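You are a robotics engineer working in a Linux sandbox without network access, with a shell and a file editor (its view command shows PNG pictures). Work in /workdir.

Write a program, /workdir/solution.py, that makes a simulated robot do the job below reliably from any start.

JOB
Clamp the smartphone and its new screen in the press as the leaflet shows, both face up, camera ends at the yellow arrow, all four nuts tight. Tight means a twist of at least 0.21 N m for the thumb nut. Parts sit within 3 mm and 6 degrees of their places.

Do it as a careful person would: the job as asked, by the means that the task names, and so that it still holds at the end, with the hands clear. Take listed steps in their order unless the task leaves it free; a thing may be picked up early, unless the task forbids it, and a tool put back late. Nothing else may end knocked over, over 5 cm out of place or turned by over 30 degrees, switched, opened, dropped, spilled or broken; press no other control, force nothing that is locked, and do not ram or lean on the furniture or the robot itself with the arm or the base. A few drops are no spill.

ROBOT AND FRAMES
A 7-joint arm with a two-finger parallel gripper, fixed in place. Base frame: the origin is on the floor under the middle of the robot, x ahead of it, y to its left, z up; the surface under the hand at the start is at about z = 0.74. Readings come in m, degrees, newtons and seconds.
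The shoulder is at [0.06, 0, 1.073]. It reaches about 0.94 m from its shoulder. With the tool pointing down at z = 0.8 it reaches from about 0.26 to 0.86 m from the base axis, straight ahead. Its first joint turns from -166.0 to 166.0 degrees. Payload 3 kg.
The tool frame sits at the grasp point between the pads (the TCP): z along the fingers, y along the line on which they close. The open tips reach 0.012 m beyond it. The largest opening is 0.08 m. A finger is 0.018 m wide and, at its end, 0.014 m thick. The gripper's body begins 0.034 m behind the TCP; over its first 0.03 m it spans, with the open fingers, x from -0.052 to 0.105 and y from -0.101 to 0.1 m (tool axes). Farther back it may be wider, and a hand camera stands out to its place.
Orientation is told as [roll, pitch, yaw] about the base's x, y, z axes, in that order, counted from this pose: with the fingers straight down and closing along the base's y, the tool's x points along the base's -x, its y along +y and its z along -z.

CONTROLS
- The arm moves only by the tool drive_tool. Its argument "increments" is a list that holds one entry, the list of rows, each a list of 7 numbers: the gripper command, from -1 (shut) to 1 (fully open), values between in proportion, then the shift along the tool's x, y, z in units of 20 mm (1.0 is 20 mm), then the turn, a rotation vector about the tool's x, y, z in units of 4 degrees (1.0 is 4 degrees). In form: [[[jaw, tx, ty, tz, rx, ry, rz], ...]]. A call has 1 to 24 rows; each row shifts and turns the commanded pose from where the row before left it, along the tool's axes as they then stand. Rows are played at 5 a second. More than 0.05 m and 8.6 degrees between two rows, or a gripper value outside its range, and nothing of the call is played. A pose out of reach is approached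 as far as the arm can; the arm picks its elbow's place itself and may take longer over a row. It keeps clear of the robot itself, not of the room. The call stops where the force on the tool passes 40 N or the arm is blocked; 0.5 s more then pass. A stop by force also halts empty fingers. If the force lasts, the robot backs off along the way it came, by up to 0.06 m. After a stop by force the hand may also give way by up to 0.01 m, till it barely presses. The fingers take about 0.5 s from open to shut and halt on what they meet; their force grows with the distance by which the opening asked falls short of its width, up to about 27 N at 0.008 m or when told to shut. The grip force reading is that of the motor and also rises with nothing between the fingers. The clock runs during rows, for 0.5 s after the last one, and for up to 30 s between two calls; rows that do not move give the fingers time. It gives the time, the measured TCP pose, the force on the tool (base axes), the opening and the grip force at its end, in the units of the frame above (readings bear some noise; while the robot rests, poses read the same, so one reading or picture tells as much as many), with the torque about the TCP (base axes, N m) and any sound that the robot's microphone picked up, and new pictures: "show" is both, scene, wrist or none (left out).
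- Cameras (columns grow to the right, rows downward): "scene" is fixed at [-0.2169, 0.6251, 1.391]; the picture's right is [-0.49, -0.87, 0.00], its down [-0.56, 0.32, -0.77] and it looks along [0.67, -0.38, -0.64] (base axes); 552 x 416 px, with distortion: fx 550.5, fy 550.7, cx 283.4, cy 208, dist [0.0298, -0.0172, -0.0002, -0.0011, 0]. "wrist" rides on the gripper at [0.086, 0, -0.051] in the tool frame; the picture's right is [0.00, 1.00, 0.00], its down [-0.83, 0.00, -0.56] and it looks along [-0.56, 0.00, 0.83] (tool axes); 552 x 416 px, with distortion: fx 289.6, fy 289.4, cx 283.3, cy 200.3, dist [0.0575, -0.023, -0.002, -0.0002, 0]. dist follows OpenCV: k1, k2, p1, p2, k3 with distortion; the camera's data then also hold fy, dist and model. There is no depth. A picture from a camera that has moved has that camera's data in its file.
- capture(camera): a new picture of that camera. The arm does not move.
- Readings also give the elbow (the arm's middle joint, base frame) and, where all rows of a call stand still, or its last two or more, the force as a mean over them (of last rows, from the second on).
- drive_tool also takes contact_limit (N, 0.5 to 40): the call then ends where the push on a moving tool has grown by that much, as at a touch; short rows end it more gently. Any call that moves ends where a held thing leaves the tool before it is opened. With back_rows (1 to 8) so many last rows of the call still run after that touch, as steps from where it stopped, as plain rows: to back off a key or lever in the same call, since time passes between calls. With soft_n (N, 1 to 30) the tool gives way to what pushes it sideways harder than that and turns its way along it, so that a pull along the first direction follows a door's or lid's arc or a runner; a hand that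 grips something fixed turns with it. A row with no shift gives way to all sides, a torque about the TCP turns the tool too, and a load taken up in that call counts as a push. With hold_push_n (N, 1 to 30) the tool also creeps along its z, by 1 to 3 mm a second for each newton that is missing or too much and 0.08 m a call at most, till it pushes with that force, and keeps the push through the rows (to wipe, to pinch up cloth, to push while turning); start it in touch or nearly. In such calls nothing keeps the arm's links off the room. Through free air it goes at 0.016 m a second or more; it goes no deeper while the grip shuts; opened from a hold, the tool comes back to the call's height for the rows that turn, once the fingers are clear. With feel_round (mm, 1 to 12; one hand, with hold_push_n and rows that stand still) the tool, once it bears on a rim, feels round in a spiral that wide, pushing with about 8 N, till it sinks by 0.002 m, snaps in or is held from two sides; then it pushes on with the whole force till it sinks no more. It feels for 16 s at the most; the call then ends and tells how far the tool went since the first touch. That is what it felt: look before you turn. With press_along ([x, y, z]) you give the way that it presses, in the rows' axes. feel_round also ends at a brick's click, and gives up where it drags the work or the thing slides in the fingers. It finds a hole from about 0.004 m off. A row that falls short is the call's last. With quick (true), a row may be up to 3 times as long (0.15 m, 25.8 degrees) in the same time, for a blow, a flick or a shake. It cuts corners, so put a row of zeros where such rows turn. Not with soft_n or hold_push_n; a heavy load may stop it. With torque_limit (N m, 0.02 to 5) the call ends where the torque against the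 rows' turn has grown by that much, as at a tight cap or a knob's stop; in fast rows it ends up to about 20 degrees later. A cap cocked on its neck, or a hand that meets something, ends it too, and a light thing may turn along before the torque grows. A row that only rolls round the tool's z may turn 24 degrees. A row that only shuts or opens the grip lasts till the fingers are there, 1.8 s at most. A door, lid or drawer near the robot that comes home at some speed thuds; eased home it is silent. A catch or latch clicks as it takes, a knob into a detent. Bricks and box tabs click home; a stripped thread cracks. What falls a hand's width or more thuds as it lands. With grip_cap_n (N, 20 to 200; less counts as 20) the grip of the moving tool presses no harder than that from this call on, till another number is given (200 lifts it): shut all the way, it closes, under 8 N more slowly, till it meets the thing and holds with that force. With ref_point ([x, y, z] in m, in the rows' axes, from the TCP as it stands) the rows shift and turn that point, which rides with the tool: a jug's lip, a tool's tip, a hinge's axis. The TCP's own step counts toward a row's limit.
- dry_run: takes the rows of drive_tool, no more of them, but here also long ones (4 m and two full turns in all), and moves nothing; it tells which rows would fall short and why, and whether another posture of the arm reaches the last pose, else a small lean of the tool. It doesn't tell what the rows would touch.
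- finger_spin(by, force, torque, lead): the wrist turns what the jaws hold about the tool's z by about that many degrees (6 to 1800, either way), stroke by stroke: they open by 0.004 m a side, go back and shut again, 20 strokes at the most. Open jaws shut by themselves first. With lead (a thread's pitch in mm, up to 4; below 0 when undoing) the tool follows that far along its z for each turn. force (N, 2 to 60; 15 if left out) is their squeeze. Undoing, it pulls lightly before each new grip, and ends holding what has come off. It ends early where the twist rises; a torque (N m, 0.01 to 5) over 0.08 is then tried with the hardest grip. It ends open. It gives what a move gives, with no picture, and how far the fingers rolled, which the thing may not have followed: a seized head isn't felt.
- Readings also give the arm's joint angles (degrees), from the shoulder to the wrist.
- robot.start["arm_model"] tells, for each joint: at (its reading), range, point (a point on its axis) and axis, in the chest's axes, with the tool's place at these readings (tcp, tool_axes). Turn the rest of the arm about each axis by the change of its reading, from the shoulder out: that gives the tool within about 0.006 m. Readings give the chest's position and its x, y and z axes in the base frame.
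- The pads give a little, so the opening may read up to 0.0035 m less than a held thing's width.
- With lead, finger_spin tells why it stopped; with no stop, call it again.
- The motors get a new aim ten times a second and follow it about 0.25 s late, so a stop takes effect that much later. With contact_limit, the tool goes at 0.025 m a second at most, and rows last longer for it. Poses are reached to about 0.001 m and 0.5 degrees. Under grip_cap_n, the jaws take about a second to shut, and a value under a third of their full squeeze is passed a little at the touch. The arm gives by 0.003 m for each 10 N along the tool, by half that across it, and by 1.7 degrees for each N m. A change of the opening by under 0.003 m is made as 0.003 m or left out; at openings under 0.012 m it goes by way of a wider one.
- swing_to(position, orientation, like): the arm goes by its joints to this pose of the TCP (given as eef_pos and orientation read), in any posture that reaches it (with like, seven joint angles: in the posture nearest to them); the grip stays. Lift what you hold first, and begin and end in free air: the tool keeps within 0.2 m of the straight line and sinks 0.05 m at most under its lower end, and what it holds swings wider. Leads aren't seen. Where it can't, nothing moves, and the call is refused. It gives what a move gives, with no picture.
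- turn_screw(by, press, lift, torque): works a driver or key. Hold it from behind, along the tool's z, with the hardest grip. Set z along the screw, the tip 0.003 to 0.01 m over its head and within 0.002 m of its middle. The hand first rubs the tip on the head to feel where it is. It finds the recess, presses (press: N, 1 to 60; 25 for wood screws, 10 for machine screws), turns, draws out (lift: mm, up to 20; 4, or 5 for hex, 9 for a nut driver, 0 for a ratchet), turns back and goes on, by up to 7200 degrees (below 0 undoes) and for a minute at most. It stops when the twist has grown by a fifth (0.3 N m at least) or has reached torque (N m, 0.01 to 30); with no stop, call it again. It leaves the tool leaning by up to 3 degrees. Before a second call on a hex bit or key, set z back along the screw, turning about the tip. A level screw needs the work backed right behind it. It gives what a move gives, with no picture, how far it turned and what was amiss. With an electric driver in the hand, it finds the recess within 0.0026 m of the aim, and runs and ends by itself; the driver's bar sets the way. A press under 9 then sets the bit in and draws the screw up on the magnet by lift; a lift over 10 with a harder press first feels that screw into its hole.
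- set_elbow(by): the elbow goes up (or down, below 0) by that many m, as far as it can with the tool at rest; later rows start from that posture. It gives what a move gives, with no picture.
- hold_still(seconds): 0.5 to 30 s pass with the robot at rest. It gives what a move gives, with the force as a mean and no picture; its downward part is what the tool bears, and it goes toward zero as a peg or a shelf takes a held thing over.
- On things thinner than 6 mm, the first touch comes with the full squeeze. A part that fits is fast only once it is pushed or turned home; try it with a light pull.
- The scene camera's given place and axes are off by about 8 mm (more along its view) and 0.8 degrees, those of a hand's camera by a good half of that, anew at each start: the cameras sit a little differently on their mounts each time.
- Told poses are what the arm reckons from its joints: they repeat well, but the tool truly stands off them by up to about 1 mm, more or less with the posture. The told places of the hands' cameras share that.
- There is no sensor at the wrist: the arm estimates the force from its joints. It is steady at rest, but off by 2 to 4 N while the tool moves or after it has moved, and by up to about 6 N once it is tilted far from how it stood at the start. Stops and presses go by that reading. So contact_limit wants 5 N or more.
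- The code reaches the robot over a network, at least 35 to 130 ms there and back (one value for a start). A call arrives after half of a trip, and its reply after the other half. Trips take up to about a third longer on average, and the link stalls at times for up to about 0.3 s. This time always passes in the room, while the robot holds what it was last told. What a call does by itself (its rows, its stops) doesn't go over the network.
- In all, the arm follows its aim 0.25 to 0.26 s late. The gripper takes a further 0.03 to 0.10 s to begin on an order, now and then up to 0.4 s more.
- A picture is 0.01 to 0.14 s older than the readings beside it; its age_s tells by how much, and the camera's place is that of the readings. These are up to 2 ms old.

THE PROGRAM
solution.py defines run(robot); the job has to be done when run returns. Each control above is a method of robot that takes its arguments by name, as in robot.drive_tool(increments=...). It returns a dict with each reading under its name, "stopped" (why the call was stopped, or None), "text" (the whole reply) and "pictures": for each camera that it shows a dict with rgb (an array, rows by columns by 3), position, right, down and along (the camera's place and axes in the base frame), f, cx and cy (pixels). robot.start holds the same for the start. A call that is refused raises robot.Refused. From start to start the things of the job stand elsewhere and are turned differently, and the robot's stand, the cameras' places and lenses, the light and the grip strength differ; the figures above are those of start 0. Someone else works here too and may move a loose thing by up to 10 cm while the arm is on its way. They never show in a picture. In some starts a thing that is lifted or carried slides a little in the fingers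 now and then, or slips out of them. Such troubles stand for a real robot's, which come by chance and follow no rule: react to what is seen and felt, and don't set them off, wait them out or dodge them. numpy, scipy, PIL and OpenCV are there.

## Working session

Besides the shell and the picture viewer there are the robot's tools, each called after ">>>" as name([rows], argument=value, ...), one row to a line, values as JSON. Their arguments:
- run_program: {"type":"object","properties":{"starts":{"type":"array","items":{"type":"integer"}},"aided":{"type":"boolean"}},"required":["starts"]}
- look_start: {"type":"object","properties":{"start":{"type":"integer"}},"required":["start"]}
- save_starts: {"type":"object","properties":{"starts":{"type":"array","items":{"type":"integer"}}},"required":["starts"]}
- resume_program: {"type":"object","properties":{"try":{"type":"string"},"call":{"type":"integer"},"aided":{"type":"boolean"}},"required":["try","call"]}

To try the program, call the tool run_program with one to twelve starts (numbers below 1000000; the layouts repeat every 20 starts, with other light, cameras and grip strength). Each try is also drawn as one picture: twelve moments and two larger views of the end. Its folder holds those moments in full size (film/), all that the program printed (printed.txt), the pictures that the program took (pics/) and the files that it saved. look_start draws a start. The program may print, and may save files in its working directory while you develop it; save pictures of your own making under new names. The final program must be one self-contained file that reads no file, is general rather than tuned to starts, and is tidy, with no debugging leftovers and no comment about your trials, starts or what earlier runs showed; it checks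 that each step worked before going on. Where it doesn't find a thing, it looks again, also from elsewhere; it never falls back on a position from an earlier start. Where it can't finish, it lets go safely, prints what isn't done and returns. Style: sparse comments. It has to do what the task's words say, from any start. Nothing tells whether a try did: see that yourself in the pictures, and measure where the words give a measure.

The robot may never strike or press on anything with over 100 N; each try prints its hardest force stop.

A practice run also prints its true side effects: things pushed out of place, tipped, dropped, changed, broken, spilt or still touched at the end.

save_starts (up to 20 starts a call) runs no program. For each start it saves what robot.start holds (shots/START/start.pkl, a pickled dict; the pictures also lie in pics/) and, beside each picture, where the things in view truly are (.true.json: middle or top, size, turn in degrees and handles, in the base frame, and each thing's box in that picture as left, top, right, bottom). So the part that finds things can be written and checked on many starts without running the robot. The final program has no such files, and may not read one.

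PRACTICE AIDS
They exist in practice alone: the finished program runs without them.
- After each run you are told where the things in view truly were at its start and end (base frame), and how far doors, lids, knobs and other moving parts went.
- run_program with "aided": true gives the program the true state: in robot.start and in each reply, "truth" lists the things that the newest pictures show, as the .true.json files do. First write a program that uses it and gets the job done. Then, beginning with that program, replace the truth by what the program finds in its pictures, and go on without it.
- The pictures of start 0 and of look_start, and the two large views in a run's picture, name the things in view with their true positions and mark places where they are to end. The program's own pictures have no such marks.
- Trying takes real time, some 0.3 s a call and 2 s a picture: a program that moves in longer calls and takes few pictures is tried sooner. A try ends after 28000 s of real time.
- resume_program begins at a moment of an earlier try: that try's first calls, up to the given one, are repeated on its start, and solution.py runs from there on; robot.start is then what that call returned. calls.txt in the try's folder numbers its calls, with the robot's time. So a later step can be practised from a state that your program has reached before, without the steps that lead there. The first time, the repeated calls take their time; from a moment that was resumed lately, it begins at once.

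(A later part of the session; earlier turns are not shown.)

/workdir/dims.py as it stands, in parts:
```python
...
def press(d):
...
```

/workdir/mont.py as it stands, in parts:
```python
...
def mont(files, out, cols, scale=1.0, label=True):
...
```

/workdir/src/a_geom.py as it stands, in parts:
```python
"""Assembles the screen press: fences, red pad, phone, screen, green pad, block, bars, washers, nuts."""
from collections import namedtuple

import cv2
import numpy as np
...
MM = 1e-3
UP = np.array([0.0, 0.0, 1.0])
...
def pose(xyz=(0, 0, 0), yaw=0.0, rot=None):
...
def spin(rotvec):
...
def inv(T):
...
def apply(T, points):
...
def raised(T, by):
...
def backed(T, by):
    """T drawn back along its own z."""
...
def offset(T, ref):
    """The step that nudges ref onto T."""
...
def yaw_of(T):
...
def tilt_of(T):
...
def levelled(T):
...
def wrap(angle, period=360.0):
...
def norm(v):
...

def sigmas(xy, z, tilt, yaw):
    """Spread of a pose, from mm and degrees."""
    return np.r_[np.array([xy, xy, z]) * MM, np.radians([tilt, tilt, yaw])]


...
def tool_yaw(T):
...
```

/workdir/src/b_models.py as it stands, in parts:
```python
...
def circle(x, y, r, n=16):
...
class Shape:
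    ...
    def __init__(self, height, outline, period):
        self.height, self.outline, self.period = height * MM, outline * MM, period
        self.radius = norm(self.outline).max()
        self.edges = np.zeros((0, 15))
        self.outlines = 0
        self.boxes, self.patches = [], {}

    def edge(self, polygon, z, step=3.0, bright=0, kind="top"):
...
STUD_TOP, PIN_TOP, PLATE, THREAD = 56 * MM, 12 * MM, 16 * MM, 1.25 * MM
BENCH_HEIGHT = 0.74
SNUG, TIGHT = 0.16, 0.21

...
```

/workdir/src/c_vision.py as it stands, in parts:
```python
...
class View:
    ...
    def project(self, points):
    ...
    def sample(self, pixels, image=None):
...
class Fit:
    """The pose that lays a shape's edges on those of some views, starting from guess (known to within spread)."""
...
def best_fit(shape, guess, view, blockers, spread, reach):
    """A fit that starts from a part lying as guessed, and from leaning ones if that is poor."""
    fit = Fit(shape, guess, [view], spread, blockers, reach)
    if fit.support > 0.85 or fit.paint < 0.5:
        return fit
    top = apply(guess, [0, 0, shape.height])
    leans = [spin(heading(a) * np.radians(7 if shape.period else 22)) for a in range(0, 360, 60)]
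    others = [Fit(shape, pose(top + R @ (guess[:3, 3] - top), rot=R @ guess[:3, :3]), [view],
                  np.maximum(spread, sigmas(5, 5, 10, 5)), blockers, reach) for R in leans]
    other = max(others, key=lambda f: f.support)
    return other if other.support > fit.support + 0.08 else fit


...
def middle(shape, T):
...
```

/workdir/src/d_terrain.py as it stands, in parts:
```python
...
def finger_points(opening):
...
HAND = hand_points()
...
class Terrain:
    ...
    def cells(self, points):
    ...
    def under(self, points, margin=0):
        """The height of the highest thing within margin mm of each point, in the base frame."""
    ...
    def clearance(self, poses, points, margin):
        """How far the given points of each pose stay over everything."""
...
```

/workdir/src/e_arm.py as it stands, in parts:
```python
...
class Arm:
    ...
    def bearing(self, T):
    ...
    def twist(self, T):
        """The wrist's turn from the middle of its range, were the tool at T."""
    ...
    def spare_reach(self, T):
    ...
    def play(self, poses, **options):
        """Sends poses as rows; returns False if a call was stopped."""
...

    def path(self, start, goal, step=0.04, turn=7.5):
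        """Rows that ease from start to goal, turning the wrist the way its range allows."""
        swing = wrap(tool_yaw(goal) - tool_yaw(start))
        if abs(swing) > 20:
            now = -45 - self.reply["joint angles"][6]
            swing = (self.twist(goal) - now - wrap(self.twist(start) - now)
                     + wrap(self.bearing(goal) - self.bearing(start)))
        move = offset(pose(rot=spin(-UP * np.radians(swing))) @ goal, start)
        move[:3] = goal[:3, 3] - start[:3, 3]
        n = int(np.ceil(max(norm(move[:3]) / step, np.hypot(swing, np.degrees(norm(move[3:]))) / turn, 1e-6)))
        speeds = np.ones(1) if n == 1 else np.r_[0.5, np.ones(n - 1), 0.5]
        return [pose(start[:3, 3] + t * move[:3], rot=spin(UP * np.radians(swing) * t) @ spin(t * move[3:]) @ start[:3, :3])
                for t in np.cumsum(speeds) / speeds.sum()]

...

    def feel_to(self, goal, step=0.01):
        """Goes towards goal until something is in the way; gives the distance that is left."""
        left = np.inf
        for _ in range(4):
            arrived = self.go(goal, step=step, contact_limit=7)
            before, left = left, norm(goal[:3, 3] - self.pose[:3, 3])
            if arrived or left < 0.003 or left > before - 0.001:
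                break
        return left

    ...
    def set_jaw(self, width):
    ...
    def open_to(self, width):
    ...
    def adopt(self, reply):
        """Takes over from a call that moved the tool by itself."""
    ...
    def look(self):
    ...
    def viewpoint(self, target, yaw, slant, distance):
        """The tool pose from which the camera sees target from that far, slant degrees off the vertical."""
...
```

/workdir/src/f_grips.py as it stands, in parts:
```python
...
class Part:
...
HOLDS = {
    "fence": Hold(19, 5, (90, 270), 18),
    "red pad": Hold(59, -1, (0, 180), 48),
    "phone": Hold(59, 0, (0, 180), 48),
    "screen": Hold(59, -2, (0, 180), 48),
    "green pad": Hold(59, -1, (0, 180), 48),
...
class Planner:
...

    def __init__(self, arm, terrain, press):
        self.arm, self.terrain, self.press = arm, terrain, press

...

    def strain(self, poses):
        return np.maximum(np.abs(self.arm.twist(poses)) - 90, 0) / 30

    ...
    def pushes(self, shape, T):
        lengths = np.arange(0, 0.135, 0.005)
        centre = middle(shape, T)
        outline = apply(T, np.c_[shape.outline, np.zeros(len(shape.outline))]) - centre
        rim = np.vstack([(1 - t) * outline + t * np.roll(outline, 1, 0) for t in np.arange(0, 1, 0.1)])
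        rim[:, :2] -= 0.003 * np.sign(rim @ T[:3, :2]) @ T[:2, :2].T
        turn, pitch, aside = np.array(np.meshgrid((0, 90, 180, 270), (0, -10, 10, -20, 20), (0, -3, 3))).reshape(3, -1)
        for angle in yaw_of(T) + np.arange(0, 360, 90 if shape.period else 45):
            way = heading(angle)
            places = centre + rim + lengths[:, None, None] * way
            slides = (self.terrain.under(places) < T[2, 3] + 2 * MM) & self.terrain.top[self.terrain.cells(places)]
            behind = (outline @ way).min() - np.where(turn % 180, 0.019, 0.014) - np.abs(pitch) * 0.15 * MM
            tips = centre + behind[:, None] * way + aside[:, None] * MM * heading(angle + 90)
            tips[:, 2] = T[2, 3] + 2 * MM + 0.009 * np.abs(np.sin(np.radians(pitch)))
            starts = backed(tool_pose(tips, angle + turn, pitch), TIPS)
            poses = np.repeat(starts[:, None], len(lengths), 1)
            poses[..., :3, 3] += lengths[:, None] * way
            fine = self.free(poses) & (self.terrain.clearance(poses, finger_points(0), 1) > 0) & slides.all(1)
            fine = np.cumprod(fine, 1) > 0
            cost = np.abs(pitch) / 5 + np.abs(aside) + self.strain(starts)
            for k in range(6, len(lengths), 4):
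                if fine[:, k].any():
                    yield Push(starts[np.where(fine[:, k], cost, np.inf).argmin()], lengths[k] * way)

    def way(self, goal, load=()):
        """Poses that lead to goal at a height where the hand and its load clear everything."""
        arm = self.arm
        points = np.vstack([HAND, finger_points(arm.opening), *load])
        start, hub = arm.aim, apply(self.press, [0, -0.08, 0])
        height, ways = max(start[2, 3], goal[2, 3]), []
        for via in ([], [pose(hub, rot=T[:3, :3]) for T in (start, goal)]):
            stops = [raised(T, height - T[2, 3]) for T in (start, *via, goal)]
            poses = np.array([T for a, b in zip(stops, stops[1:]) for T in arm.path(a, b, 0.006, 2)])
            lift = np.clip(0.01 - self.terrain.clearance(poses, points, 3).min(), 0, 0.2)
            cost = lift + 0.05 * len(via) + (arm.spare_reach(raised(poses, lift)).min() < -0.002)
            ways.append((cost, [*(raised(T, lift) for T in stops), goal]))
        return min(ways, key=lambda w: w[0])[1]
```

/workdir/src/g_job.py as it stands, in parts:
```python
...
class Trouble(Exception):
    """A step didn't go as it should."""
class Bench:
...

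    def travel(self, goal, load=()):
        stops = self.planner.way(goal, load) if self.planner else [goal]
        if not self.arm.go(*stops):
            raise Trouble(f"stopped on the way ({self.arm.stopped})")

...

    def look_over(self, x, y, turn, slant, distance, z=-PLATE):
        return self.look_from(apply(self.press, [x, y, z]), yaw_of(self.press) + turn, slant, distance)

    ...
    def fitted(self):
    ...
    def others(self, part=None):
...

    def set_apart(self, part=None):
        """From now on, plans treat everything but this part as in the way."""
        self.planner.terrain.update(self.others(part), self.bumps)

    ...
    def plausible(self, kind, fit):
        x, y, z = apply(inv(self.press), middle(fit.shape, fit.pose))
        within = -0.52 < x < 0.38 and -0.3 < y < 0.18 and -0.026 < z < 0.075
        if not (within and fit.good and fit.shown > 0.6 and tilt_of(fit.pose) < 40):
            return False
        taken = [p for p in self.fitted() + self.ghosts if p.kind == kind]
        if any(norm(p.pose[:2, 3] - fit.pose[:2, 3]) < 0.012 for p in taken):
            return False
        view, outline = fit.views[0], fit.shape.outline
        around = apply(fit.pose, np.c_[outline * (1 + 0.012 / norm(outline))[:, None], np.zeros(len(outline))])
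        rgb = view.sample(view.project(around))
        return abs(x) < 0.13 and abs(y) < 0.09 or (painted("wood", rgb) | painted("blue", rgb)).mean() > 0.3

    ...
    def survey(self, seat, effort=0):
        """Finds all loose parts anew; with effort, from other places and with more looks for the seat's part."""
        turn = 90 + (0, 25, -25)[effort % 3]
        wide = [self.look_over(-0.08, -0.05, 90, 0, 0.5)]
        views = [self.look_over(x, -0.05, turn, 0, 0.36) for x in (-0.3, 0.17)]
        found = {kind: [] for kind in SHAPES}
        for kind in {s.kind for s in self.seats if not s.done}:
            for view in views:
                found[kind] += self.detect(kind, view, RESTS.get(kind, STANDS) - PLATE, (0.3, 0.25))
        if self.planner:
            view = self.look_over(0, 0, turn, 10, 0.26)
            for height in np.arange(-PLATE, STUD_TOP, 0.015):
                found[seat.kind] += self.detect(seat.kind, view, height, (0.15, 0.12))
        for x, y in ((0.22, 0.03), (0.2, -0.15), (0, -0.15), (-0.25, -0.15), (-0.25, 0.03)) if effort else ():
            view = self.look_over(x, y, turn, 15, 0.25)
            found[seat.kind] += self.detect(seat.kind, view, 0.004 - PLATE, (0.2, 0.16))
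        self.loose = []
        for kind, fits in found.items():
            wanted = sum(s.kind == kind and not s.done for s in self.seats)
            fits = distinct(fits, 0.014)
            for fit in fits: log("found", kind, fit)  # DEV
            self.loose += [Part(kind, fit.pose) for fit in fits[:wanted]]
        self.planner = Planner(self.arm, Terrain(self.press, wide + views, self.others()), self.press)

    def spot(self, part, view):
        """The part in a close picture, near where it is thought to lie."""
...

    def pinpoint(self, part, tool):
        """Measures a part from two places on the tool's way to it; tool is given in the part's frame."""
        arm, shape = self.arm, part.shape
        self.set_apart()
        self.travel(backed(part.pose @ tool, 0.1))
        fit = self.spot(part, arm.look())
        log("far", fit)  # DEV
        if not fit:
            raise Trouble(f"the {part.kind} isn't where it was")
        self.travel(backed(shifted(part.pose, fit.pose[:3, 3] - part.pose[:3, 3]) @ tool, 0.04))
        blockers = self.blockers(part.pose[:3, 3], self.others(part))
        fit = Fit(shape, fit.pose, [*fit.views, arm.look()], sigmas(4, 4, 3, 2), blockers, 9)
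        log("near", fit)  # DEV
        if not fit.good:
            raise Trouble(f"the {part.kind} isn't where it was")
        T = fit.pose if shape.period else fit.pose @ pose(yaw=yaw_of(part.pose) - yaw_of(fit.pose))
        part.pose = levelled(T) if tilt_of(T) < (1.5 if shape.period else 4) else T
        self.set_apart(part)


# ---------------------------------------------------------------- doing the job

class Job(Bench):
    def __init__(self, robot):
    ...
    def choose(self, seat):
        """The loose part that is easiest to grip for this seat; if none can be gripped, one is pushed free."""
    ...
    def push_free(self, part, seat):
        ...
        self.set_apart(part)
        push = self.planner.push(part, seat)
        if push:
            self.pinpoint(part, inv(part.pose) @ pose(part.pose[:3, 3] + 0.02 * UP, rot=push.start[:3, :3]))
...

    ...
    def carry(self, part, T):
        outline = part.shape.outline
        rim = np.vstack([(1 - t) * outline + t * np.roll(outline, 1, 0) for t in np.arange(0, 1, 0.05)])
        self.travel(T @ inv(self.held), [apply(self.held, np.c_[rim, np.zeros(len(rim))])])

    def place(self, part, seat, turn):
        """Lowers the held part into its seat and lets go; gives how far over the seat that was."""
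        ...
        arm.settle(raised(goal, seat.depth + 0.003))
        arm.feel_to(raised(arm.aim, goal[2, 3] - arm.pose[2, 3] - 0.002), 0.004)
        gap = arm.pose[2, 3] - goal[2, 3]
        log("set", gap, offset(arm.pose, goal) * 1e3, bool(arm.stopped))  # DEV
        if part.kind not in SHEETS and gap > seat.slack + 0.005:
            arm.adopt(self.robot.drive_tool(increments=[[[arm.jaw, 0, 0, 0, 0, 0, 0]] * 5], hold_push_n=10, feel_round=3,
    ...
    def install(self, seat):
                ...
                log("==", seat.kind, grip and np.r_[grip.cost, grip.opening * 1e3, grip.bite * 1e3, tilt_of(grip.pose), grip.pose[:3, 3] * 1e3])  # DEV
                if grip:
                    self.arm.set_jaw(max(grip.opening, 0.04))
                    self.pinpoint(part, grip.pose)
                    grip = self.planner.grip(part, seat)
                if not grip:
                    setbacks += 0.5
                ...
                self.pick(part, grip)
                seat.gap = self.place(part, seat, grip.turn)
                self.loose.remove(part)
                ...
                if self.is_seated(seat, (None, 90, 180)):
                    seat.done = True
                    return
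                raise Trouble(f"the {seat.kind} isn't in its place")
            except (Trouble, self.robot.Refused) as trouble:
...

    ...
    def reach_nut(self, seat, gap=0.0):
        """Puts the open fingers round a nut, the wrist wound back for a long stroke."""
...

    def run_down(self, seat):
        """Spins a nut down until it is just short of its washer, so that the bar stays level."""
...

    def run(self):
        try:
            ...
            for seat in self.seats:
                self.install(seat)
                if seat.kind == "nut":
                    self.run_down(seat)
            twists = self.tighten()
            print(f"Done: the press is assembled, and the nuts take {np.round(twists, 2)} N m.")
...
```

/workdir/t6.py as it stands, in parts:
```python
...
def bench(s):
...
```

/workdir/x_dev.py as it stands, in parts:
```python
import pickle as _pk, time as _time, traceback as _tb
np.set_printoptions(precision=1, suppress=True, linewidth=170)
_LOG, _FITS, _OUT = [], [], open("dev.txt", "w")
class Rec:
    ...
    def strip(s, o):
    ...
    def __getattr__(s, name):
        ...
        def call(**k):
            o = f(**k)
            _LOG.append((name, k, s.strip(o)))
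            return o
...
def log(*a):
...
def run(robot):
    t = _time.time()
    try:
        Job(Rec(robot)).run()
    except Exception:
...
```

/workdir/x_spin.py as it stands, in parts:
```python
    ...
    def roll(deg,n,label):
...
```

```bash
cd /workdir && f(){ awk -v a=$2 -v b=$3 '$1>=a && $1<=b' runs/$1/dev.txt | grep -v -E "found ($4)" | cut -c1-175; echo; }; f 015_start27 115 165 "red|phone|block|bar|washer|nut|fence"; f 015_start27 195 232 "red|phone|block|washer|nut|fence"; f 015_start32 186 236 "washer|nut"; grep -h -E "slid|felt|set again" runs/015_*/dev.txt | cut -c1-170
```

```text
115 seated <[446.1 426.5 768.4] yaw -45.1 tilt 0.2 sup 0.85 shown 1.00 paint 1.00> [ 0.1  0.9  1.3 -1.2 -2.7 -3.6]
115 == green pad [ 0.2 71.   5.   0.  -0.   0.  11. ]
117 far <[659.2 305.9 750.7] yaw -44.9 tilt 0.2 sup 0.97 shown 1.00 paint 1.00>
119 near <[659.2 306.  751. ] yaw -44.9 tilt 0.1 sup 0.93 shown 1.00 paint 1.00>
123 down 0.0008 None [ 0.2  0.1 -0.1  1.2  3.7  0.9]
124 shut 0.058 27.2
125 held <[659.2 305.8 751.2] yaw -44.5 tilt 0.2 sup 0.96 shown 0.86 paint 1.00> 0.058 [ 0.1  0.1 -0.2 -1.6 -2.9 -5.6]
126 TROUBLE stopped on the way (stopped in row 6: the held thing left the tool; the commanded pose is now the measured one)
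132 view stopped on the way (None)
137 found green pad <[658.8 305.6 749.3] yaw -45.1 tilt 1.6 sup 0.98 shown 0.78 paint 1.00>
137 found green pad <[647.4 316.8 749.7] yaw -45.1 tilt 1.3 sup 0.71 shown 0.86 paint 0.79>
137 == green pad [ 0.5 71.   5.   0.   0.   0.  11. ]
139 far <[658.3 305.3 750.8] yaw -44.8 tilt 0.3 sup 0.98 shown 1.00 paint 1.00>
141 near <[658.3 305.3 750.5] yaw -44.8 tilt 0.2 sup 0.97 shown 1.00 paint 1.00>
144 down 0.0015 None [-0.4  0.3  0.5  2.5 -2.5  0.6]
145 shut 0.058 27.2
146 held <[658.2 304.9 751. ] yaw -44.8 tilt 0.2 sup 0.95 shown 0.88 paint 1.00> 0.058 [ 0.3  0.3 -0.5  0.6 -3.7  0.1]
148 held <[445.1 425.9 787.4] yaw -44.7 tilt 0.3 sup 0.88 shown 0.86 paint 1.00> 0.058 [ 0.2  0.3  0.3 -2.5 -1.9 -1.9]
148 press <[446.4 424.8 755.8] yaw -44.9 tilt 0.1 sup 0.53 shown 0.18 paint 0.00> [ 0.4 -0.7 -0.3  1.4  1.5 -0.8]
154 set 0.0007 [0.3 0.5 0.7 4.9 0.2 4.9] False
157 seated <[446.7 425.9 769.2] yaw -44.8 tilt 0.0 sup 0.96 shown 1.00 paint 1.00> [ 0.7  0.3  0.1 -0.1  0.3  1.8]
157 == block [ 0.2 71.   8.   0.   0.   0.  12. ]
159 far <[596.4 242.7 751.4] yaw -44.8 tilt 0.0 sup 0.99 shown 1.00 paint 1.00>
161 near <[596.3 243.  751.4] yaw -44.9 tilt 0.3 sup 0.91 shown 1.00 paint 1.00>
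165 down 0.0014 None [-0.1  0.1  0.7  0.   0.   1. ]

195 set 0.0 [ 0.3  0.3  0.   0.3 -5.4 -0.6] False
198 seated <[419.8 452.6 780.3] yaw -44.8 tilt 0.1 sup 0.76 shown 0.82 paint 1.00> [ 0.7  0.3 -0.7  2.2  1.2  1.7]
198 == bar None
198 TROUBLE the bar lies where the hand can't get at it
201 view stopped on the way (None)
206 found bar <[425.4 322.6 743.2] yaw 37.1 tilt 2.3 sup 0.85 shown 1.00 paint 1.00>
206 == bar [ 11.9  25.    3.3   0.    0.  -53.8  18.7]
208 far <[426.7 319.4 743.3] yaw 37.4 tilt 0.9 sup 0.87 shown 1.00 paint 1.00>
210 near <[425.9 320.8 741.1] yaw 37.4 tilt 0.2 sup 0.84 shown 1.00 paint 1.00>
214 down 0.0024 None [ 0.3  0.4  0.5  0.   0.  -4.2]
215 shut 0.0212 27.0
216 held <[425.7 320.5 740.9] yaw 37.7 tilt 0.5 sup 0.96 shown 0.41 paint 1.00> 0.0212 [ 0.1  0.4  0.2 -8.  -4.7 -5.2]
218 held <[473.1 401.5 821.5] yaw -44.3 tilt 1.2 sup 0.93 shown 0.43 paint 1.00> 0.0212 [-0.4 -0.   1.5  5.4 19.5 -2.4]
218 press <[445.8 425.6 755.6] yaw -44.9 tilt 0.1 sup 0.72 shown 0.45 paint 0.00> [-0.2  0.  -0.4 -0.9 -0.3 -0.1]
224 set -0.0002 [ 0.6 -0.6 -0.2 -0.4  2.8  0.8] False
227 seated <[473.7 398.2 780.4] yaw -44.8 tilt 0.3 sup 0.79 shown 0.85 paint 1.00> [ 0.8 -0.6 -0.7  4.5  1.4  1.9]
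227 == washer [ 0. 30.  5.  0. -0. -0.  9.]
229 far <[102.2 484.7 752.8] yaw -44.9 tilt 1.1 sup 0.97 shown 1.00 paint 1.00>
231 near <[102.  485.1 752. ] yaw -44.9 tilt 1.2 sup 0.94 shown 1.00 paint 1.00>

187 near <[440.7 266.1 740.2] yaw 45.7 tilt 0.8 sup 0.92 shown 1.00 paint 1.00>
190 down 0.0013 None [-0.2  0.3 -0.7 -4.9 -2.5 -1.6]
191 shut 0.0215 21.6
192 held <[440.9 266.  740.6] yaw 45.7 tilt 0.1 sup 0.91 shown 0.63 paint 1.00> 0.0215 [ 0.2 -0.  -0.4  1.6  0.6 -0.6]
194 held <[579.4 364.1 822.8] yaw -44.8 tilt 0.4 sup 0.82 shown 0.62 paint 1.00> 0.0215 [-0.4 -0.1  0.3  4.6 -5.6  2.2]
194 press <[552.5 391.2 756.1] yaw -45.2 tilt 0.1 sup 0.84 shown 0.45 paint 0.00> [-0.4  0.4  0.1 -1.2 -0.2 -3.5]
201 set 0.0023 [ 0.4  0.6  2.3 -2.1 -2.8 -0.5] True
204 seated <[577.8 363.3 783.5] yaw -45.1 tilt 3.4 sup 0.64 shown 0.88 paint 1.00> [ -2.   -0.6   2.6 -43.4  41.2  -3.1]
206 seated <[579.1 364.5 783.5] yaw -45.2 tilt 4.8 sup 0.82 shown 0.84 paint 1.00> [ -0.8   0.6   2.6 -58.8  59.5  -3.4]
208 seated <[578.5 364.  783.2] yaw -45.4 tilt 3.9 sup 0.87 shown 0.78 paint 1.00> [ -1.3   0.1   2.3 -56.9  36.2  -8.2]
208 TROUBLE the bar isn't in its place
217 found bar <[578.4 364.6 786.7] yaw -45.5 tilt 7.0 sup 0.87 shown 0.85 paint 1.00>
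217 == bar [ 0.  34.   8.5  0.   0.  -0.  13.5]
219 far <[578.5 363.9 784.4] yaw -45.2 tilt 6.0 sup 0.78 shown 0.83 paint 1.00>
221 near <[578.8 364.  784.2] yaw -45.1 tilt 5.6 sup 0.79 shown 0.82 paint 1.00>
223 down 0.0004 None [-0.2 -0.1  0.3 -1.6  5.  -5.6]
224 shut 0.0215 22.1
225 held <[578.9 364.3 783.8] yaw -45.2 tilt 5.0 sup 0.56 shown 0.68 paint 0.85> 0.0215 [ -0.4   0.1   0.3 -14.4  -8.6  -0.1]
225 slid <[578.9 364.4 783.8] yaw -45.2 tilt 5.0 sup 0.57 shown 0.68 paint 0.85> [ -0.4   0.2   0.4 -18.2  -8.7  -0.2]
227 held <[579.8 363.7 824.2] yaw -45.1 tilt 0.3 sup 0.79 shown 0.68 paint 1.00> 0.0215 [-0.   0.1 -0.2  4.1 -2.3  0.9]
227 press <[552.9 391.1 756.2] yaw -45.0 tilt 0.1 sup 0.86 shown 0.45 paint 0.00> [-0.1  0.3  0.2  0.4  1.  -0.2]
233 set 0.0001 [ 0.3  0.   0.1 -3.8 -4.3 -2.7] True
236 seated <[580.  364.1 781.8] yaw -45.2 tilt 0.3 sup 0.76 shown 0.84 paint 1.00> [ 0.2  0.2  0.9 -2.7  5.2 -3.3]
236 == washer [ 0. 30.  5.  0. -0.  0.  9.]

92 slid <[517.8 567.3 783.7] yaw -44.6 tilt 0.3 sup 0.83 shown 0.94 paint 1.00> [-0.1 -0.3  3.9  1.3 -2.3 -0.1]
236 slid <[580.1 575.7 822.4] yaw -75.0 tilt 0.9 sup 0.71 shown 0.73 paint 1.00> [-1.3  0.2  0.2 17.4 -7.4 -0.2]
225 slid <[578.9 364.4 783.8] yaw -45.2 tilt 5.0 sup 0.57 shown 0.68 paint 0.85> [ -0.4   0.2   0.4 -18.2  -8.7  -0.2]
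```

```bash
cd /workdir && awk '$1>=78 && $1<=102' runs/015_start24/dev.txt | cut -c1-170; python3 - <<'E'
import re
s=open('src/e_arm.py').read()
a=s.index('    def path(self'); b=s.index('    def feel_to(')
s=s[:a]+'''    def between(self, start, goal, shares):
        """Poses at these shares of the way from start to goal, turning the wrist the way its range allows."""
        swing = wrap(tool_yaw(goal) - tool_yaw(start))
        if abs(swing) > 20:
            now = -45 - self.reply["joint angles"][6]
            swing = (self.twist(goal) - now - wrap(self.twist(start) - now)
                     + wrap(self.bearing(goal) - self.bearing(start)))
        swing = UP * np.radians(swing)
        lean = offset(pose(rot=spin(-swing)) @ goal, start)[3:]
        poses = np.tile(start, (len(shares), 1, 1))
        poses[:, :3, :3] = spin(np.outer(shares, swing)) @ spin(np.outer(shares, lean)) @ start[:3, :3]
        poses[:, :3, 3] += np.outer(shares, goal[:3, 3] - start[:3, 3])
        return poses

    def go(self, *legs, step=0.04, **options):
        """Eases along each leg: a pose to go straight to, or many close ones to follow."""
        rows = [self.aim]
        for leg in legs:
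            poses = self.between(rows[-1], leg, np.linspace(0, 1, 200)) if leg.ndim == 2 else leg
            effort = np.r_[0, np.cumsum(np.maximum(*strides(poses) / [[step], [7.5]]))]
            n = int(np.ceil(effort[-1] * 1.05))
            speeds = np.ones(1) if n < 2 else np.r_[0.5, np.ones(n - 1), 0.5]
            marks = np.searchsorted(effort, np.cumsum(speeds)[:-1] / speeds.sum() * effort[-1])
            rows += [*poses[marks], poses[-1], poses[-1]]
        return self.play(rows[1:-1], **options)

'''+s[b:]
open('src/e_arm.py','w').write(s)

s=open('src/a_geom.py').read()
s=s.replace('''def sigmas(''','''def strides(poses):
    """The distances and the angles (degrees) from each pose to the next."""
    cosines = ((poses[1:, :3, :3] * poses[:-1, :3, :3]).sum((1, 2)) - 1) / 2
    return np.array([norm(np.diff(poses[:, :3, 3], axis=0)), np.degrees(np.arccos(np.clip(cosines, -1, 1)))])


def sigmas(''')
open('src/a_geom.py','w').write(s)

s=open('src/b_models.py').read()
s=s.replace('''        self.radius = norm(self.outline).max()
''','''        self.radius = norm(self.outline).max()
        rim = np.vstack([a + (b - a) * t for a, b in zip(self.outline, np.roll(self.outline, 1, 0))
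                         for t in np.arange(0, 1, 0.006 / norm(b - a))])
        self.rim = np.c_[rim, np.zeros(len(rim))]
''')
open('src/b_models.py','w').write(s)

s=open('src/c_vision.py').read()
s=s.replace("if fit.support > 0.85 or fit.paint < 0.5:","if not 0.3 < fit.support < 0.85 or fit.paint < 0.5:")
open('src/c_vision.py','w').write(s)

s=open('src/f_grips.py').read()
a=s.index('    def way(self')
s=s[:a]+'''    def way(self, goal, load=None):
        """Legs to goal that clear everything. A load is taken by the way that keeps it lowest, lest it fall."""
        start = self.arm.aim
        ring = list(apply(self.press, self.RING))
        pairs = list(zip(ring, ring[1:] + ring[:1]))
        best = None
        for vias in [[], [(start[:3, 3] + goal[:3, 3]) / 2], *([p] for p in ring), *pairs, *(p[::-1] for p in pairs)]:
            corners = np.array([start[:3, 3], *vias, goal[:3, 3]])
            run = np.r_[0, np.cumsum(norm(np.diff(corners[:, :2], axis=0)) + 1e-6)]
            plans = [(corners, run / run[-1])]
            if vias:
                plans += [(corners, np.minimum(run / run[-2], 1)),
                          (np.insert(corners, 1, corners[1], 0), np.r_[0, 0, np.ones(len(vias) + 1)])]
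            for corners, shares in plans:
                cost, poses = self.traverse(start, goal, corners, shares, load)
                if not best or cost < best[0]:
                    best = cost, poses
            if load is None and best[1][:, 2, 3].max() < max(start[2, 3], goal[2, 3]) + 0.08 and best[0] < 1e4:
                break
        return best[1][0], best[1], goal

    def traverse(self, start, goal, corners, shares, load):
        """Close poses through corners, with these shares of the turn done at them, just over the terrain."""
        turn = strides(self.arm.between(start, goal, np.linspace(0, 1, 9)))[1].sum()
        steps = np.maximum(norm(np.diff(corners[:, :2], axis=0)) / 0.005, np.diff(shares) * turn / 2)
        marks = np.r_[0, np.cumsum(np.ceil(steps + 1e-6))]
        index = np.arange(marks[-1] + 1)
        poses = self.arm.between(start, goal, np.interp(index, marks, shares))
        poses[:, :3, 3] = np.c_[np.interp(index, marks, corners[:, 0]), np.interp(index, marks, corners[:, 1]), 0 * index]
        low = np.vstack([finger_points(self.arm.opening), *([] if load is None else [load])])
        need = 0.009 - np.minimum(self.terrain.clearance(poses, HAND, 3), self.terrain.clearance(poses, low, 6))
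        need = np.maximum(need, self.terrain.level + 0.022 - (low @ poses[:, 2, :3].T).min(0))
        if load is None:
            need = np.maximum(need, np.linspace(start[2, 3], goal[2, 3], len(index)))
        need[[0, -1]] = np.maximum(need[[0, -1]], [start[2, 3], goal[2, 3]])
        poses[:, 2, 3] = (need - 0.008 * np.maximum(np.abs(index - index[:, None]) - 2, 0)).max(1)
        cost = len(index) + np.abs(np.diff(np.r_[start[2, 3], poses[:, 2, 3], goal[2, 3]])).sum() / 0.005
        if load is not None:
            points = load @ np.swapaxes(poses[:, :3, :3], 1, 2) + poses[:, None, :3, 3]
            heights = np.array([points[..., 2].min(1), self.terrain.under(points, 6).max(1)]) - self.terrain.level
            cost += ((heights / [[0.04], [0.025]]) ** 2).sum()
        return cost + 1e4 * (self.arm.spare_reach(poses).min() < -0.002), poses
'''
s=s.replace('''    def __init__(self, arm, terrain, press):
''','''    RING = np.array([(-180, 0, 0), (-150, -110, 0), (-50, -110, 0), (50, -110, 0), (150, -110, 0),
                     (180, 0, 0), (140, 95, 0), (40, 95, 0), (-40, 95, 0), (-140, 95, 0)]) * MM

    def __init__(self, arm, terrain, press):
''')
s=s.replace('''        outline = apply(T, np.c_[shape.outline, np.zeros(len(shape.outline))]) - centre
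        rim = np.vstack([(1 - t) * outline + t * np.roll(outline, 1, 0) for t in np.arange(0, 1, 0.1)])
        rim[:, :2] -= 0.003 * np.sign(rim @ T[:3, :2]) @ T[:2, :2].T
''','''        outline = apply(T, shape.rim) - centre
        rim = outline - 0.003 * np.sign(outline @ T[:3, :2]) @ T[:3, :2].T
''')
open('src/f_grips.py','w').write(s)

s=open('src/g_job.py').read()
a=s.index('    def travel(self'); b=s.index('    def look_over(')
s=s[:a]+'''    def travel(self, goal, load=None):
        legs = self.planner.way(goal, load) if self.planner else [goal]
        if not self.arm.go(*legs, step=0.04 if load is None else 0.025):
            raise Trouble(f"the arm stopped on its way ({self.arm.stopped})")

    def look_from(self, target, yaw, slant, distance):
        """A picture of target, from the free viewpoint in reach that is nearest to the wanted one."""
        arm = self.arm
        changes = sorted(product((0, 25, -25, 50, -50, 90, -90, 180), (0, 10, 20, 30, -10, -20), (0, 0.04, 0.08)),
                         key=lambda c: abs(c[0]) / 40 + abs(c[1]) / 10 + c[2] / 0.03)
        for turn, lean, farther in changes:
            T = arm.viewpoint(target, yaw + turn, slant + lean, distance + farther)
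            if arm.spare_reach(T) > 0.015 and (not self.planner or self.planner.roomy(T)):
                try:
                    self.travel(T)
                except Trouble as trouble:
                    log("view", trouble)  # DEV
                    pass
                break
        return arm.look()

'''+s[b:]
s=s.replace('''        taken = [p for p in self.fitted() + self.ghosts if p.kind == kind]
        if any(norm(p.pose[:2, 3] - fit.pose[:2, 3]) < 0.012 for p in taken):
''','''        taken = self.fitted() + self.ghosts * int(fit.support < 0.85)
        if any(p.kind == kind and norm(p.pose[:2, 3] - fit.pose[:2, 3]) < 0.012 for p in taken):
''')
s=s.replace("fit.good and fit.shown > 0.6 and tilt_of","fit.good and fit.support > 0.65 and fit.shown > 0.6 and tilt_of")
s=s.replace('''        view, outline = fit.views[0], fit.shape.outline
        around = apply(fit.pose, np.c_[outline * (1 + 0.012 / norm(outline))[:, None], np.zeros(len(outline))])
        rgb = view.sample(view.project(around))
''','''        view, rim = fit.views[0], fit.shape.rim
        rgb = view.sample(view.project(apply(fit.pose, rim * (1 + 0.014 / norm(rim))[:, None])))
''')
s=s.replace("self.loose += [Part(kind, fit.pose) for fit in fits[:wanted]]","self.loose += [Part(kind, levelled(f.pose) if tilt_of(f.pose) < 6 else f.pose) for f in fits[:wanted]]")
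a=s.index('    def pinpoint(self'); b=s.index('# ---------------------------------------------------------------- doing the job')
s=s[:a]+'''    def pinpoint(self, part, tool=None):
        """Measures a part from two places: on the way to a grip (a tool pose in its frame), or else from over it."""
        shape, T, views = part.shape, part.pose, []
        blockers = self.blockers(T[:3, 3], self.others(part))
        self.set_apart()
        for back, slant in ((0.1, 10), (0.04, 40)):
            if tool is None:
                views.append(self.look_from(middle(shape, T), yaw_of(self.press) + 90, slant, 0.2))
            else:
                self.travel(backed(pose(T[:3, 3], rot=part.pose[:3, :3]) @ tool, back))
                views.append(self.arm.look())
            fit = self.spot(part, views[0]) if len(views) == 1 else Fit(shape, T, views, sigmas(4, 4, 3, 2), blockers, 9)
            log("look", fit)  # DEV
            if not (fit and fit.good):
                self.ghosts.append(part)
                raise Trouble(f"the {part.kind} isn't where it was")
            T = fit.pose if shape.period else fit.pose @ pose(yaw=yaw_of(part.pose) - yaw_of(fit.pose))
        part.pose = levelled(T) if tilt_of(T) < (1.5 if shape.period else 4) else T
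        self.set_apart(part)


'''+s[b:]
s=s.replace('''        self.set_apart(part)
        push = self.planner.push(part, seat)
        if push:
            self.pinpoint(part, inv(part.pose) @ pose(part.pose[:3, 3] + 0.02 * UP, rot=push.start[:3, :3]))
            push = self.planner.push(part, seat)
        if not push:''','''        push = self.planner.push(part, seat)
        if not push:''')
s=s.replace('''        outline = part.shape.outline
        rim = np.vstack([(1 - t) * outline + t * np.roll(outline, 1, 0) for t in np.arange(0, 1, 0.05)])
        self.travel(T @ inv(self.held), [apply(self.held, np.c_[rim, np.zeros(len(rim))])])
''','''        self.travel(T @ inv(self.held), apply(self.held, part.shape.rim))
''')
s=s.replace('''        arm.feel_to(raised(arm.aim, goal[2, 3] - arm.pose[2, 3] - 0.002), 0.004)
        gap = arm.pose[2, 3] - goal[2, 3]
        log("set", gap''','''        dip = -apply(inv(self.held), finger_points(width))[:, 2].min()
        bottom = goal[2, 3] + (dip + 0.7 * MM if dip > -0.5 * MM else -0.002)
        arm.feel_to(raised(arm.aim, bottom - arm.pose[2, 3]), 0.004)
        gap = arm.pose[2, 3] - goal[2, 3]
        log("set", gap''')
s=s.replace("gap > seat.slack + 0.005:","gap > seat.slack + max(dip, 0) + 0.002:")
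s=s.replace("arm.feel_to(raised(arm.aim, goal[2, 3] - arm.pose[2, 3] - 0.002), 0.004)","arm.feel_to(raised(arm.aim, bottom - arm.pose[2, 3]), 0.004)")
s=s.replace('''                if grip:
                    self.arm.set_jaw(max(grip.opening, 0.04))
                    self.pinpoint(part, grip.pose)
                    grip = self.planner.grip(part, seat)
''','''                self.arm.set_jaw(max(HOLDS[seat.kind].width + 0.012, 0.04))
                self.pinpoint(part, grip and grip.pose)
                grip = self.planner.grip(part, seat)
''')
a=s.index('    def run_down(self'); b=s.index('    def run(self):')
s=s[:a]+'''    def spin_nut(self, seat, degrees, gap=0.0):
        """Spins a nut on; gives False if it got hard to turn."""
        arm = self.arm
        self.reach_nut(seat, gap)
        while degrees > 30:
            arm.adopt(self.robot.finger_spin(by=min(degrees, 900), lead=THREAD / MM))
            log("spin", degrees, arm.reply["fingers rolled"], arm.stopped)  # DEV
            if arm.stopped:
                return False
            degrees -= max(arm.reply["fingers rolled"], 100)
        return True

    def pull_up(self, seat, idle):
        """Turns a nut slowly with the hardest grip and gives the twists read; idle collects those with open fingers."""
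        arm = self.arm

        def twists(count):
            for _ in range(count):
                arm.play([arm.aim @ pose(yaw=2.5), arm.aim @ pose(yaw=5)])
                yield arm.reply["torque"][2]

        self.reach_nut(seat)
        idle.extend(twists(5))
        arm.open_to(0)
        if abs(arm.opening - HOLDS["nut"].width) > 0.004:
            raise Trouble("a nut isn't on its stud")
        readings = list(twists(14))
        arm.open_to(HOLDS["nut"].width + 0.012)
        return readings

    def tighten(self):
        """Brings the nuts down evenly, then pulls them up crosswise until two rounds find them all tight."""
        nuts = slack = [seat for seat in self.seats if seat.kind == "nut"]
        for _ in range(3):
            slack = [seat for seat in slack if self.spin_nut(seat, 260)]
        firm = 0
        for _ in range(10):
            idle = []
            twists = np.array([self.pull_up(seat, idle) for seat in nuts]) - np.mean(idle)
            # The fingers slip over the flats of a tight nut: the twist that it holds is at the peaks.
            peaks = ((twists[:, 1:] + twists[:, :-1]) / 2).max(1)
            log("pull", np.mean(idle), twists.mean(1) * 100, peaks * 100)  # DEV
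            slack = [seat for seat, twist in zip(nuts, twists.mean(1)) if twist < SNUG]
            firm = 0 if slack else firm + 1
            if firm > 1 and peaks.min() > TIGHT:
                return peaks
            for seat in slack:
                self.spin_nut(seat, 150)
        raise Trouble(f"the nuts only take {np.round(peaks, 2)} N m")

'''+s[b:]
s=s.replace('''                self.install(seat)
                if seat.kind == "nut":
                    self.run_down(seat)
''','''                gap = self.install(seat)
                if seat.kind == "nut":
                    # Stopping short of the washer keeps the bar level while the other nuts aren't on.
                    self.spin_nut(seat, (gap - 0.8 * MM) / THREAD * 360, gap)
''')
s=s.replace("seat.gap = self.place(","gap = self.place(").replace('''                    seat.done = True
                    return
''','''                    seat.done = True
                    return gap
''')
s=s.replace('''    def set_apart(self, part=None):''','''    def set_apart(self, part=None):''')
open('src/g_job.py','w').write(s)

s=open('src/f_grips.py').read()
s=s.replace('''    def strain(self''','''    def roomy(self, T):
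        return self.terrain.clearance(T, np.vstack([HAND, finger_points(0.06)]), 10) > 0.015

    def strain(self''')
open('src/f_grips.py','w').write(s)
s=open('src/a_geom.py').read()
s=s.replace("from collections import namedtuple\n","from collections import namedtuple\nfrom itertools import product\n")
open('src/a_geom.py','w').write(s)
s=open('src/b_models.py').read()
s=s.replace("SNUG, TIGHT = 0.16, 0.21","SNUG, TIGHT = 0.09, 0.21")
open('src/b_models.py','w').write(s)

s=open('x_dev.py').read()
s=s.replace('''            o = f(**k)
            _LOG.append((name, k, s.strip(o)))''','''            t = _time.time(); o = f(**k)
            _LOG.append((name, k, dict(s.strip(o), real=_time.time() - t)))''').replace("precision=1","precision=2")
s=s.replace('''    t = _time.time()
    try:
        Job(Rec(robot)).run()''','''    t = _time.time()
    try:
        dev_main(Rec(robot))''')
s+='''

def dev_main(robot):
    Job(robot).run()
'''
open('x_dev.py','w').write(s)
open('x_quick.py','w').write('''

def dev_main(robot):
    Job.tighten = lambda s: 0
    Job.spin_nut = lambda s, *a: True
    Job(robot).run()
''')
E
cat > t7.py <<'E'
# offline: draw routes
from t6 import *
ims=[]
for s in map(int,sys.argv[1:]):
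    J=bench(s); T=J.planner.terrain; a=J.arm
    im=cv2.applyColorMap(np.clip(np.sqrt(T.heights/.25)*255,0,255).astype(np.uint8),cv2.COLORMAP_BONE)
    for seat in J.seats:
        try: part,g=J.choose(seat)
        except Trouble as e: seat.done=True; continue
        if g:
            J.set_apart(part); g=J.planner.grip(part,seat)
            a.aim=part.pose@g.pose; a.opening=HOLDS[part.kind].width; a.reply={'joint angles':[0]*6+[-45-a.twist(a.aim)]}
            held=inv(g.pose); goal=raised(J.press@seat.pose@pose(yaw=g.turn),seat.depth+.012)@g.pose
            t=time.time(); legs=J.planner.way(goal,apply(held,part.shape.rim)); P=legs[1]
            rows=[]; a.play=lambda r,**k:rows.extend(r); a.go(*legs,step=.025); st=strides(np.array([a.aim]+rows))
            c=(P@held)[:,:3,3]; r,q=T.cells(c); h=c[:,2]-T.level
            print(seat.kind,len(rows),round(time.time()-t,2),st.max(1).round(3),'hmax',round(h.max()*1e3),'share high',round((h>.045).mean(),2))
            for y,x,z in zip(r,q,h): cv2.circle(im,(int(x),int(y)),2,[int(v) for v in cv2.applyColorMap(np.uint8([[min(255,z*2500)]]),cv2.COLORMAP_JET)[0,0]],-1)
        J.loose.remove(part); seat.done=True
    ims.append(im[::-1][180:720,200:1080])
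mont(ims,'v/a.png',2)
E
./build.sh x_dev.py && python3 t7.py 22 35
```

```text
80 seated <[517.6 565.9 755.8] yaw -45.2 tilt 0.3 sup 0.97 shown 0.81 paint 1.00> [-0.1 -1.  -0.2  5.8 -0.9 -3.9]
80 == phone [ 0.1 71.   7.   0.   0.   0.  12. ]
82 far <[313.1 698.3 751. ] yaw -42.6 tilt 0.2 sup 0.96 shown 1.00 paint 1.00>
84 near <[313.  698.3 750.8] yaw -42.6 tilt 0.4 sup 0.95 shown 1.00 paint 1.00>
88 down 0.0014 None [ 0.   0.1 -0.   1.1  3.8  0.1]
89 shut 0.0586 30.6
90 held <[313.2 698.5 751.1] yaw -42.6 tilt 0.5 sup 0.84 shown 0.87 paint 1.00> 0.0586 [ 0.1 -0.3 -0.3 -8.6  1.1 -0.1]
92 held <[517.4 567.1 785.1] yaw -44.0 tilt 1.9 sup 0.57 shown 0.92 paint 0.95> 0.0583 [ -0.3   0.1   2.6 -14.  -32.4 -10.5]
92 slid <[517.8 567.3 783.7] yaw -44.6 tilt 0.3 sup 0.83 shown 0.94 paint 1.00> [-0.1 -0.3  3.9  1.3 -2.3 -0.1]
92 press <[518.2 567.  755.8] yaw -45.0 tilt 0.0 sup 0.79 shown 0.16 paint 0.00> [ 0.5  0.1 -0.3  0.2  0.8 -0.4]
95 set 0.0004 [-0.1 -0.1  0.4  1.6 -0.9 -0.5] True
98 seated <[517.5 566.4 760. ] yaw -44.9 tilt 0.4 sup 0.87 shown 1.00 paint 1.00> [-0.2 -0.5 -0.  -5.7  4.  -0. ]
98 == screen [ 0.2 71.   4.   0.   0.   0.  10. ]
100 far <[252.9 632.6 751.2] yaw -42.6 tilt 0.2 sup 0.88 shown 1.00 paint 1.00>
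102 near <[252.9 632.6 751.5] yaw -42.6 tilt 0.3 sup 0.87 shown 1.00 paint 1.00>
fence 16 0.39 [0.024 5.897] hmax 40 share high 0.0
fence 34 0.5 [0.025 0.684] hmax 40 share high 0.0
red pad 19 0.4 [0.028 0.204] hmax 85 share high 0.4
phone 17 0.39 [0.028 0.072] hmax 81 share high 0.38
screen 19 0.42 [0.024 0.174] hmax 83 share high 0.38
green pad 19 0.39 [0.028 0.265] hmax 82 share high 0.4
block 19 0.44 [0.028 0.293] hmax 81 share high 0.31
bar 30 0.45 [0.028 7.385] hmax 84 share high 0.15
bar 27 0.39 [0.025 7.888] hmax 84 share high 0.19
washer 19 0.44 [0.028 5.173] hmax 84 share high 0.19
washer 27 0.37 [0.028 1.585] hmax 84 share high 0.23
washer 21 0.42 [0.025 3.846] hmax 84 share high 0.24
washer 19 0.4 [0.025 4.167] hmax 84 share high 0.32
nut 20 0.4 [0.027 2.446] hmax 84 share high 0.33
nut 21 0.35 [0.028 0.   ] hmax 84 share high 0.17
nut 23 0.33 [0.028 2.569] hmax 84 share high 0.32
nut 20 0.43 [0.028 2.461] hmax 84 share high 0.24
fence 21 0.44 [0.025 0.943] hmax 40 share high 0.0
fence 23 0.39 [0.025 7.815] hmax 40 share high 0.0
red pad 17 0.35 [0.028 0.602] hmax 82 share high 0.46
phone 18 0.35 [0.025 0.363] hmax 81 share high 0.34
screen 21 0.39 [0.028 0.18 ] hmax 83 share high 0.33
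green pad 18 0.36 [0.028 0.894] hmax 85 share high 0.42
block 17 0.37 [0.028 0.37 ] hmax 81 share high 0.38
bar 28 0.36 [0.025 1.561] hmax 84 share high 0.14
washer 21 0.44 [0.028 2.778] hmax 84 share high 0.16
washer 29 0.41 [0.028 1.439] hmax 84 share high 0.13
washer 23 0.4 [0.025 3.125] hmax 84 share high 0.24
washer 18 0.37 [0.028 2.727] hmax 84 share high 0.2
nut 19 0.37 [0.028 4.285] hmax 84 share high 0.26
nut 23 0.44 [0.025 1.956] hmax 84 share high 0.18
nut 26 0.45 [0.028 4.149] hmax 84 share high 0.23
nut 21 0.45 [0.026 2.959] hmax 84 share high 0.2
```

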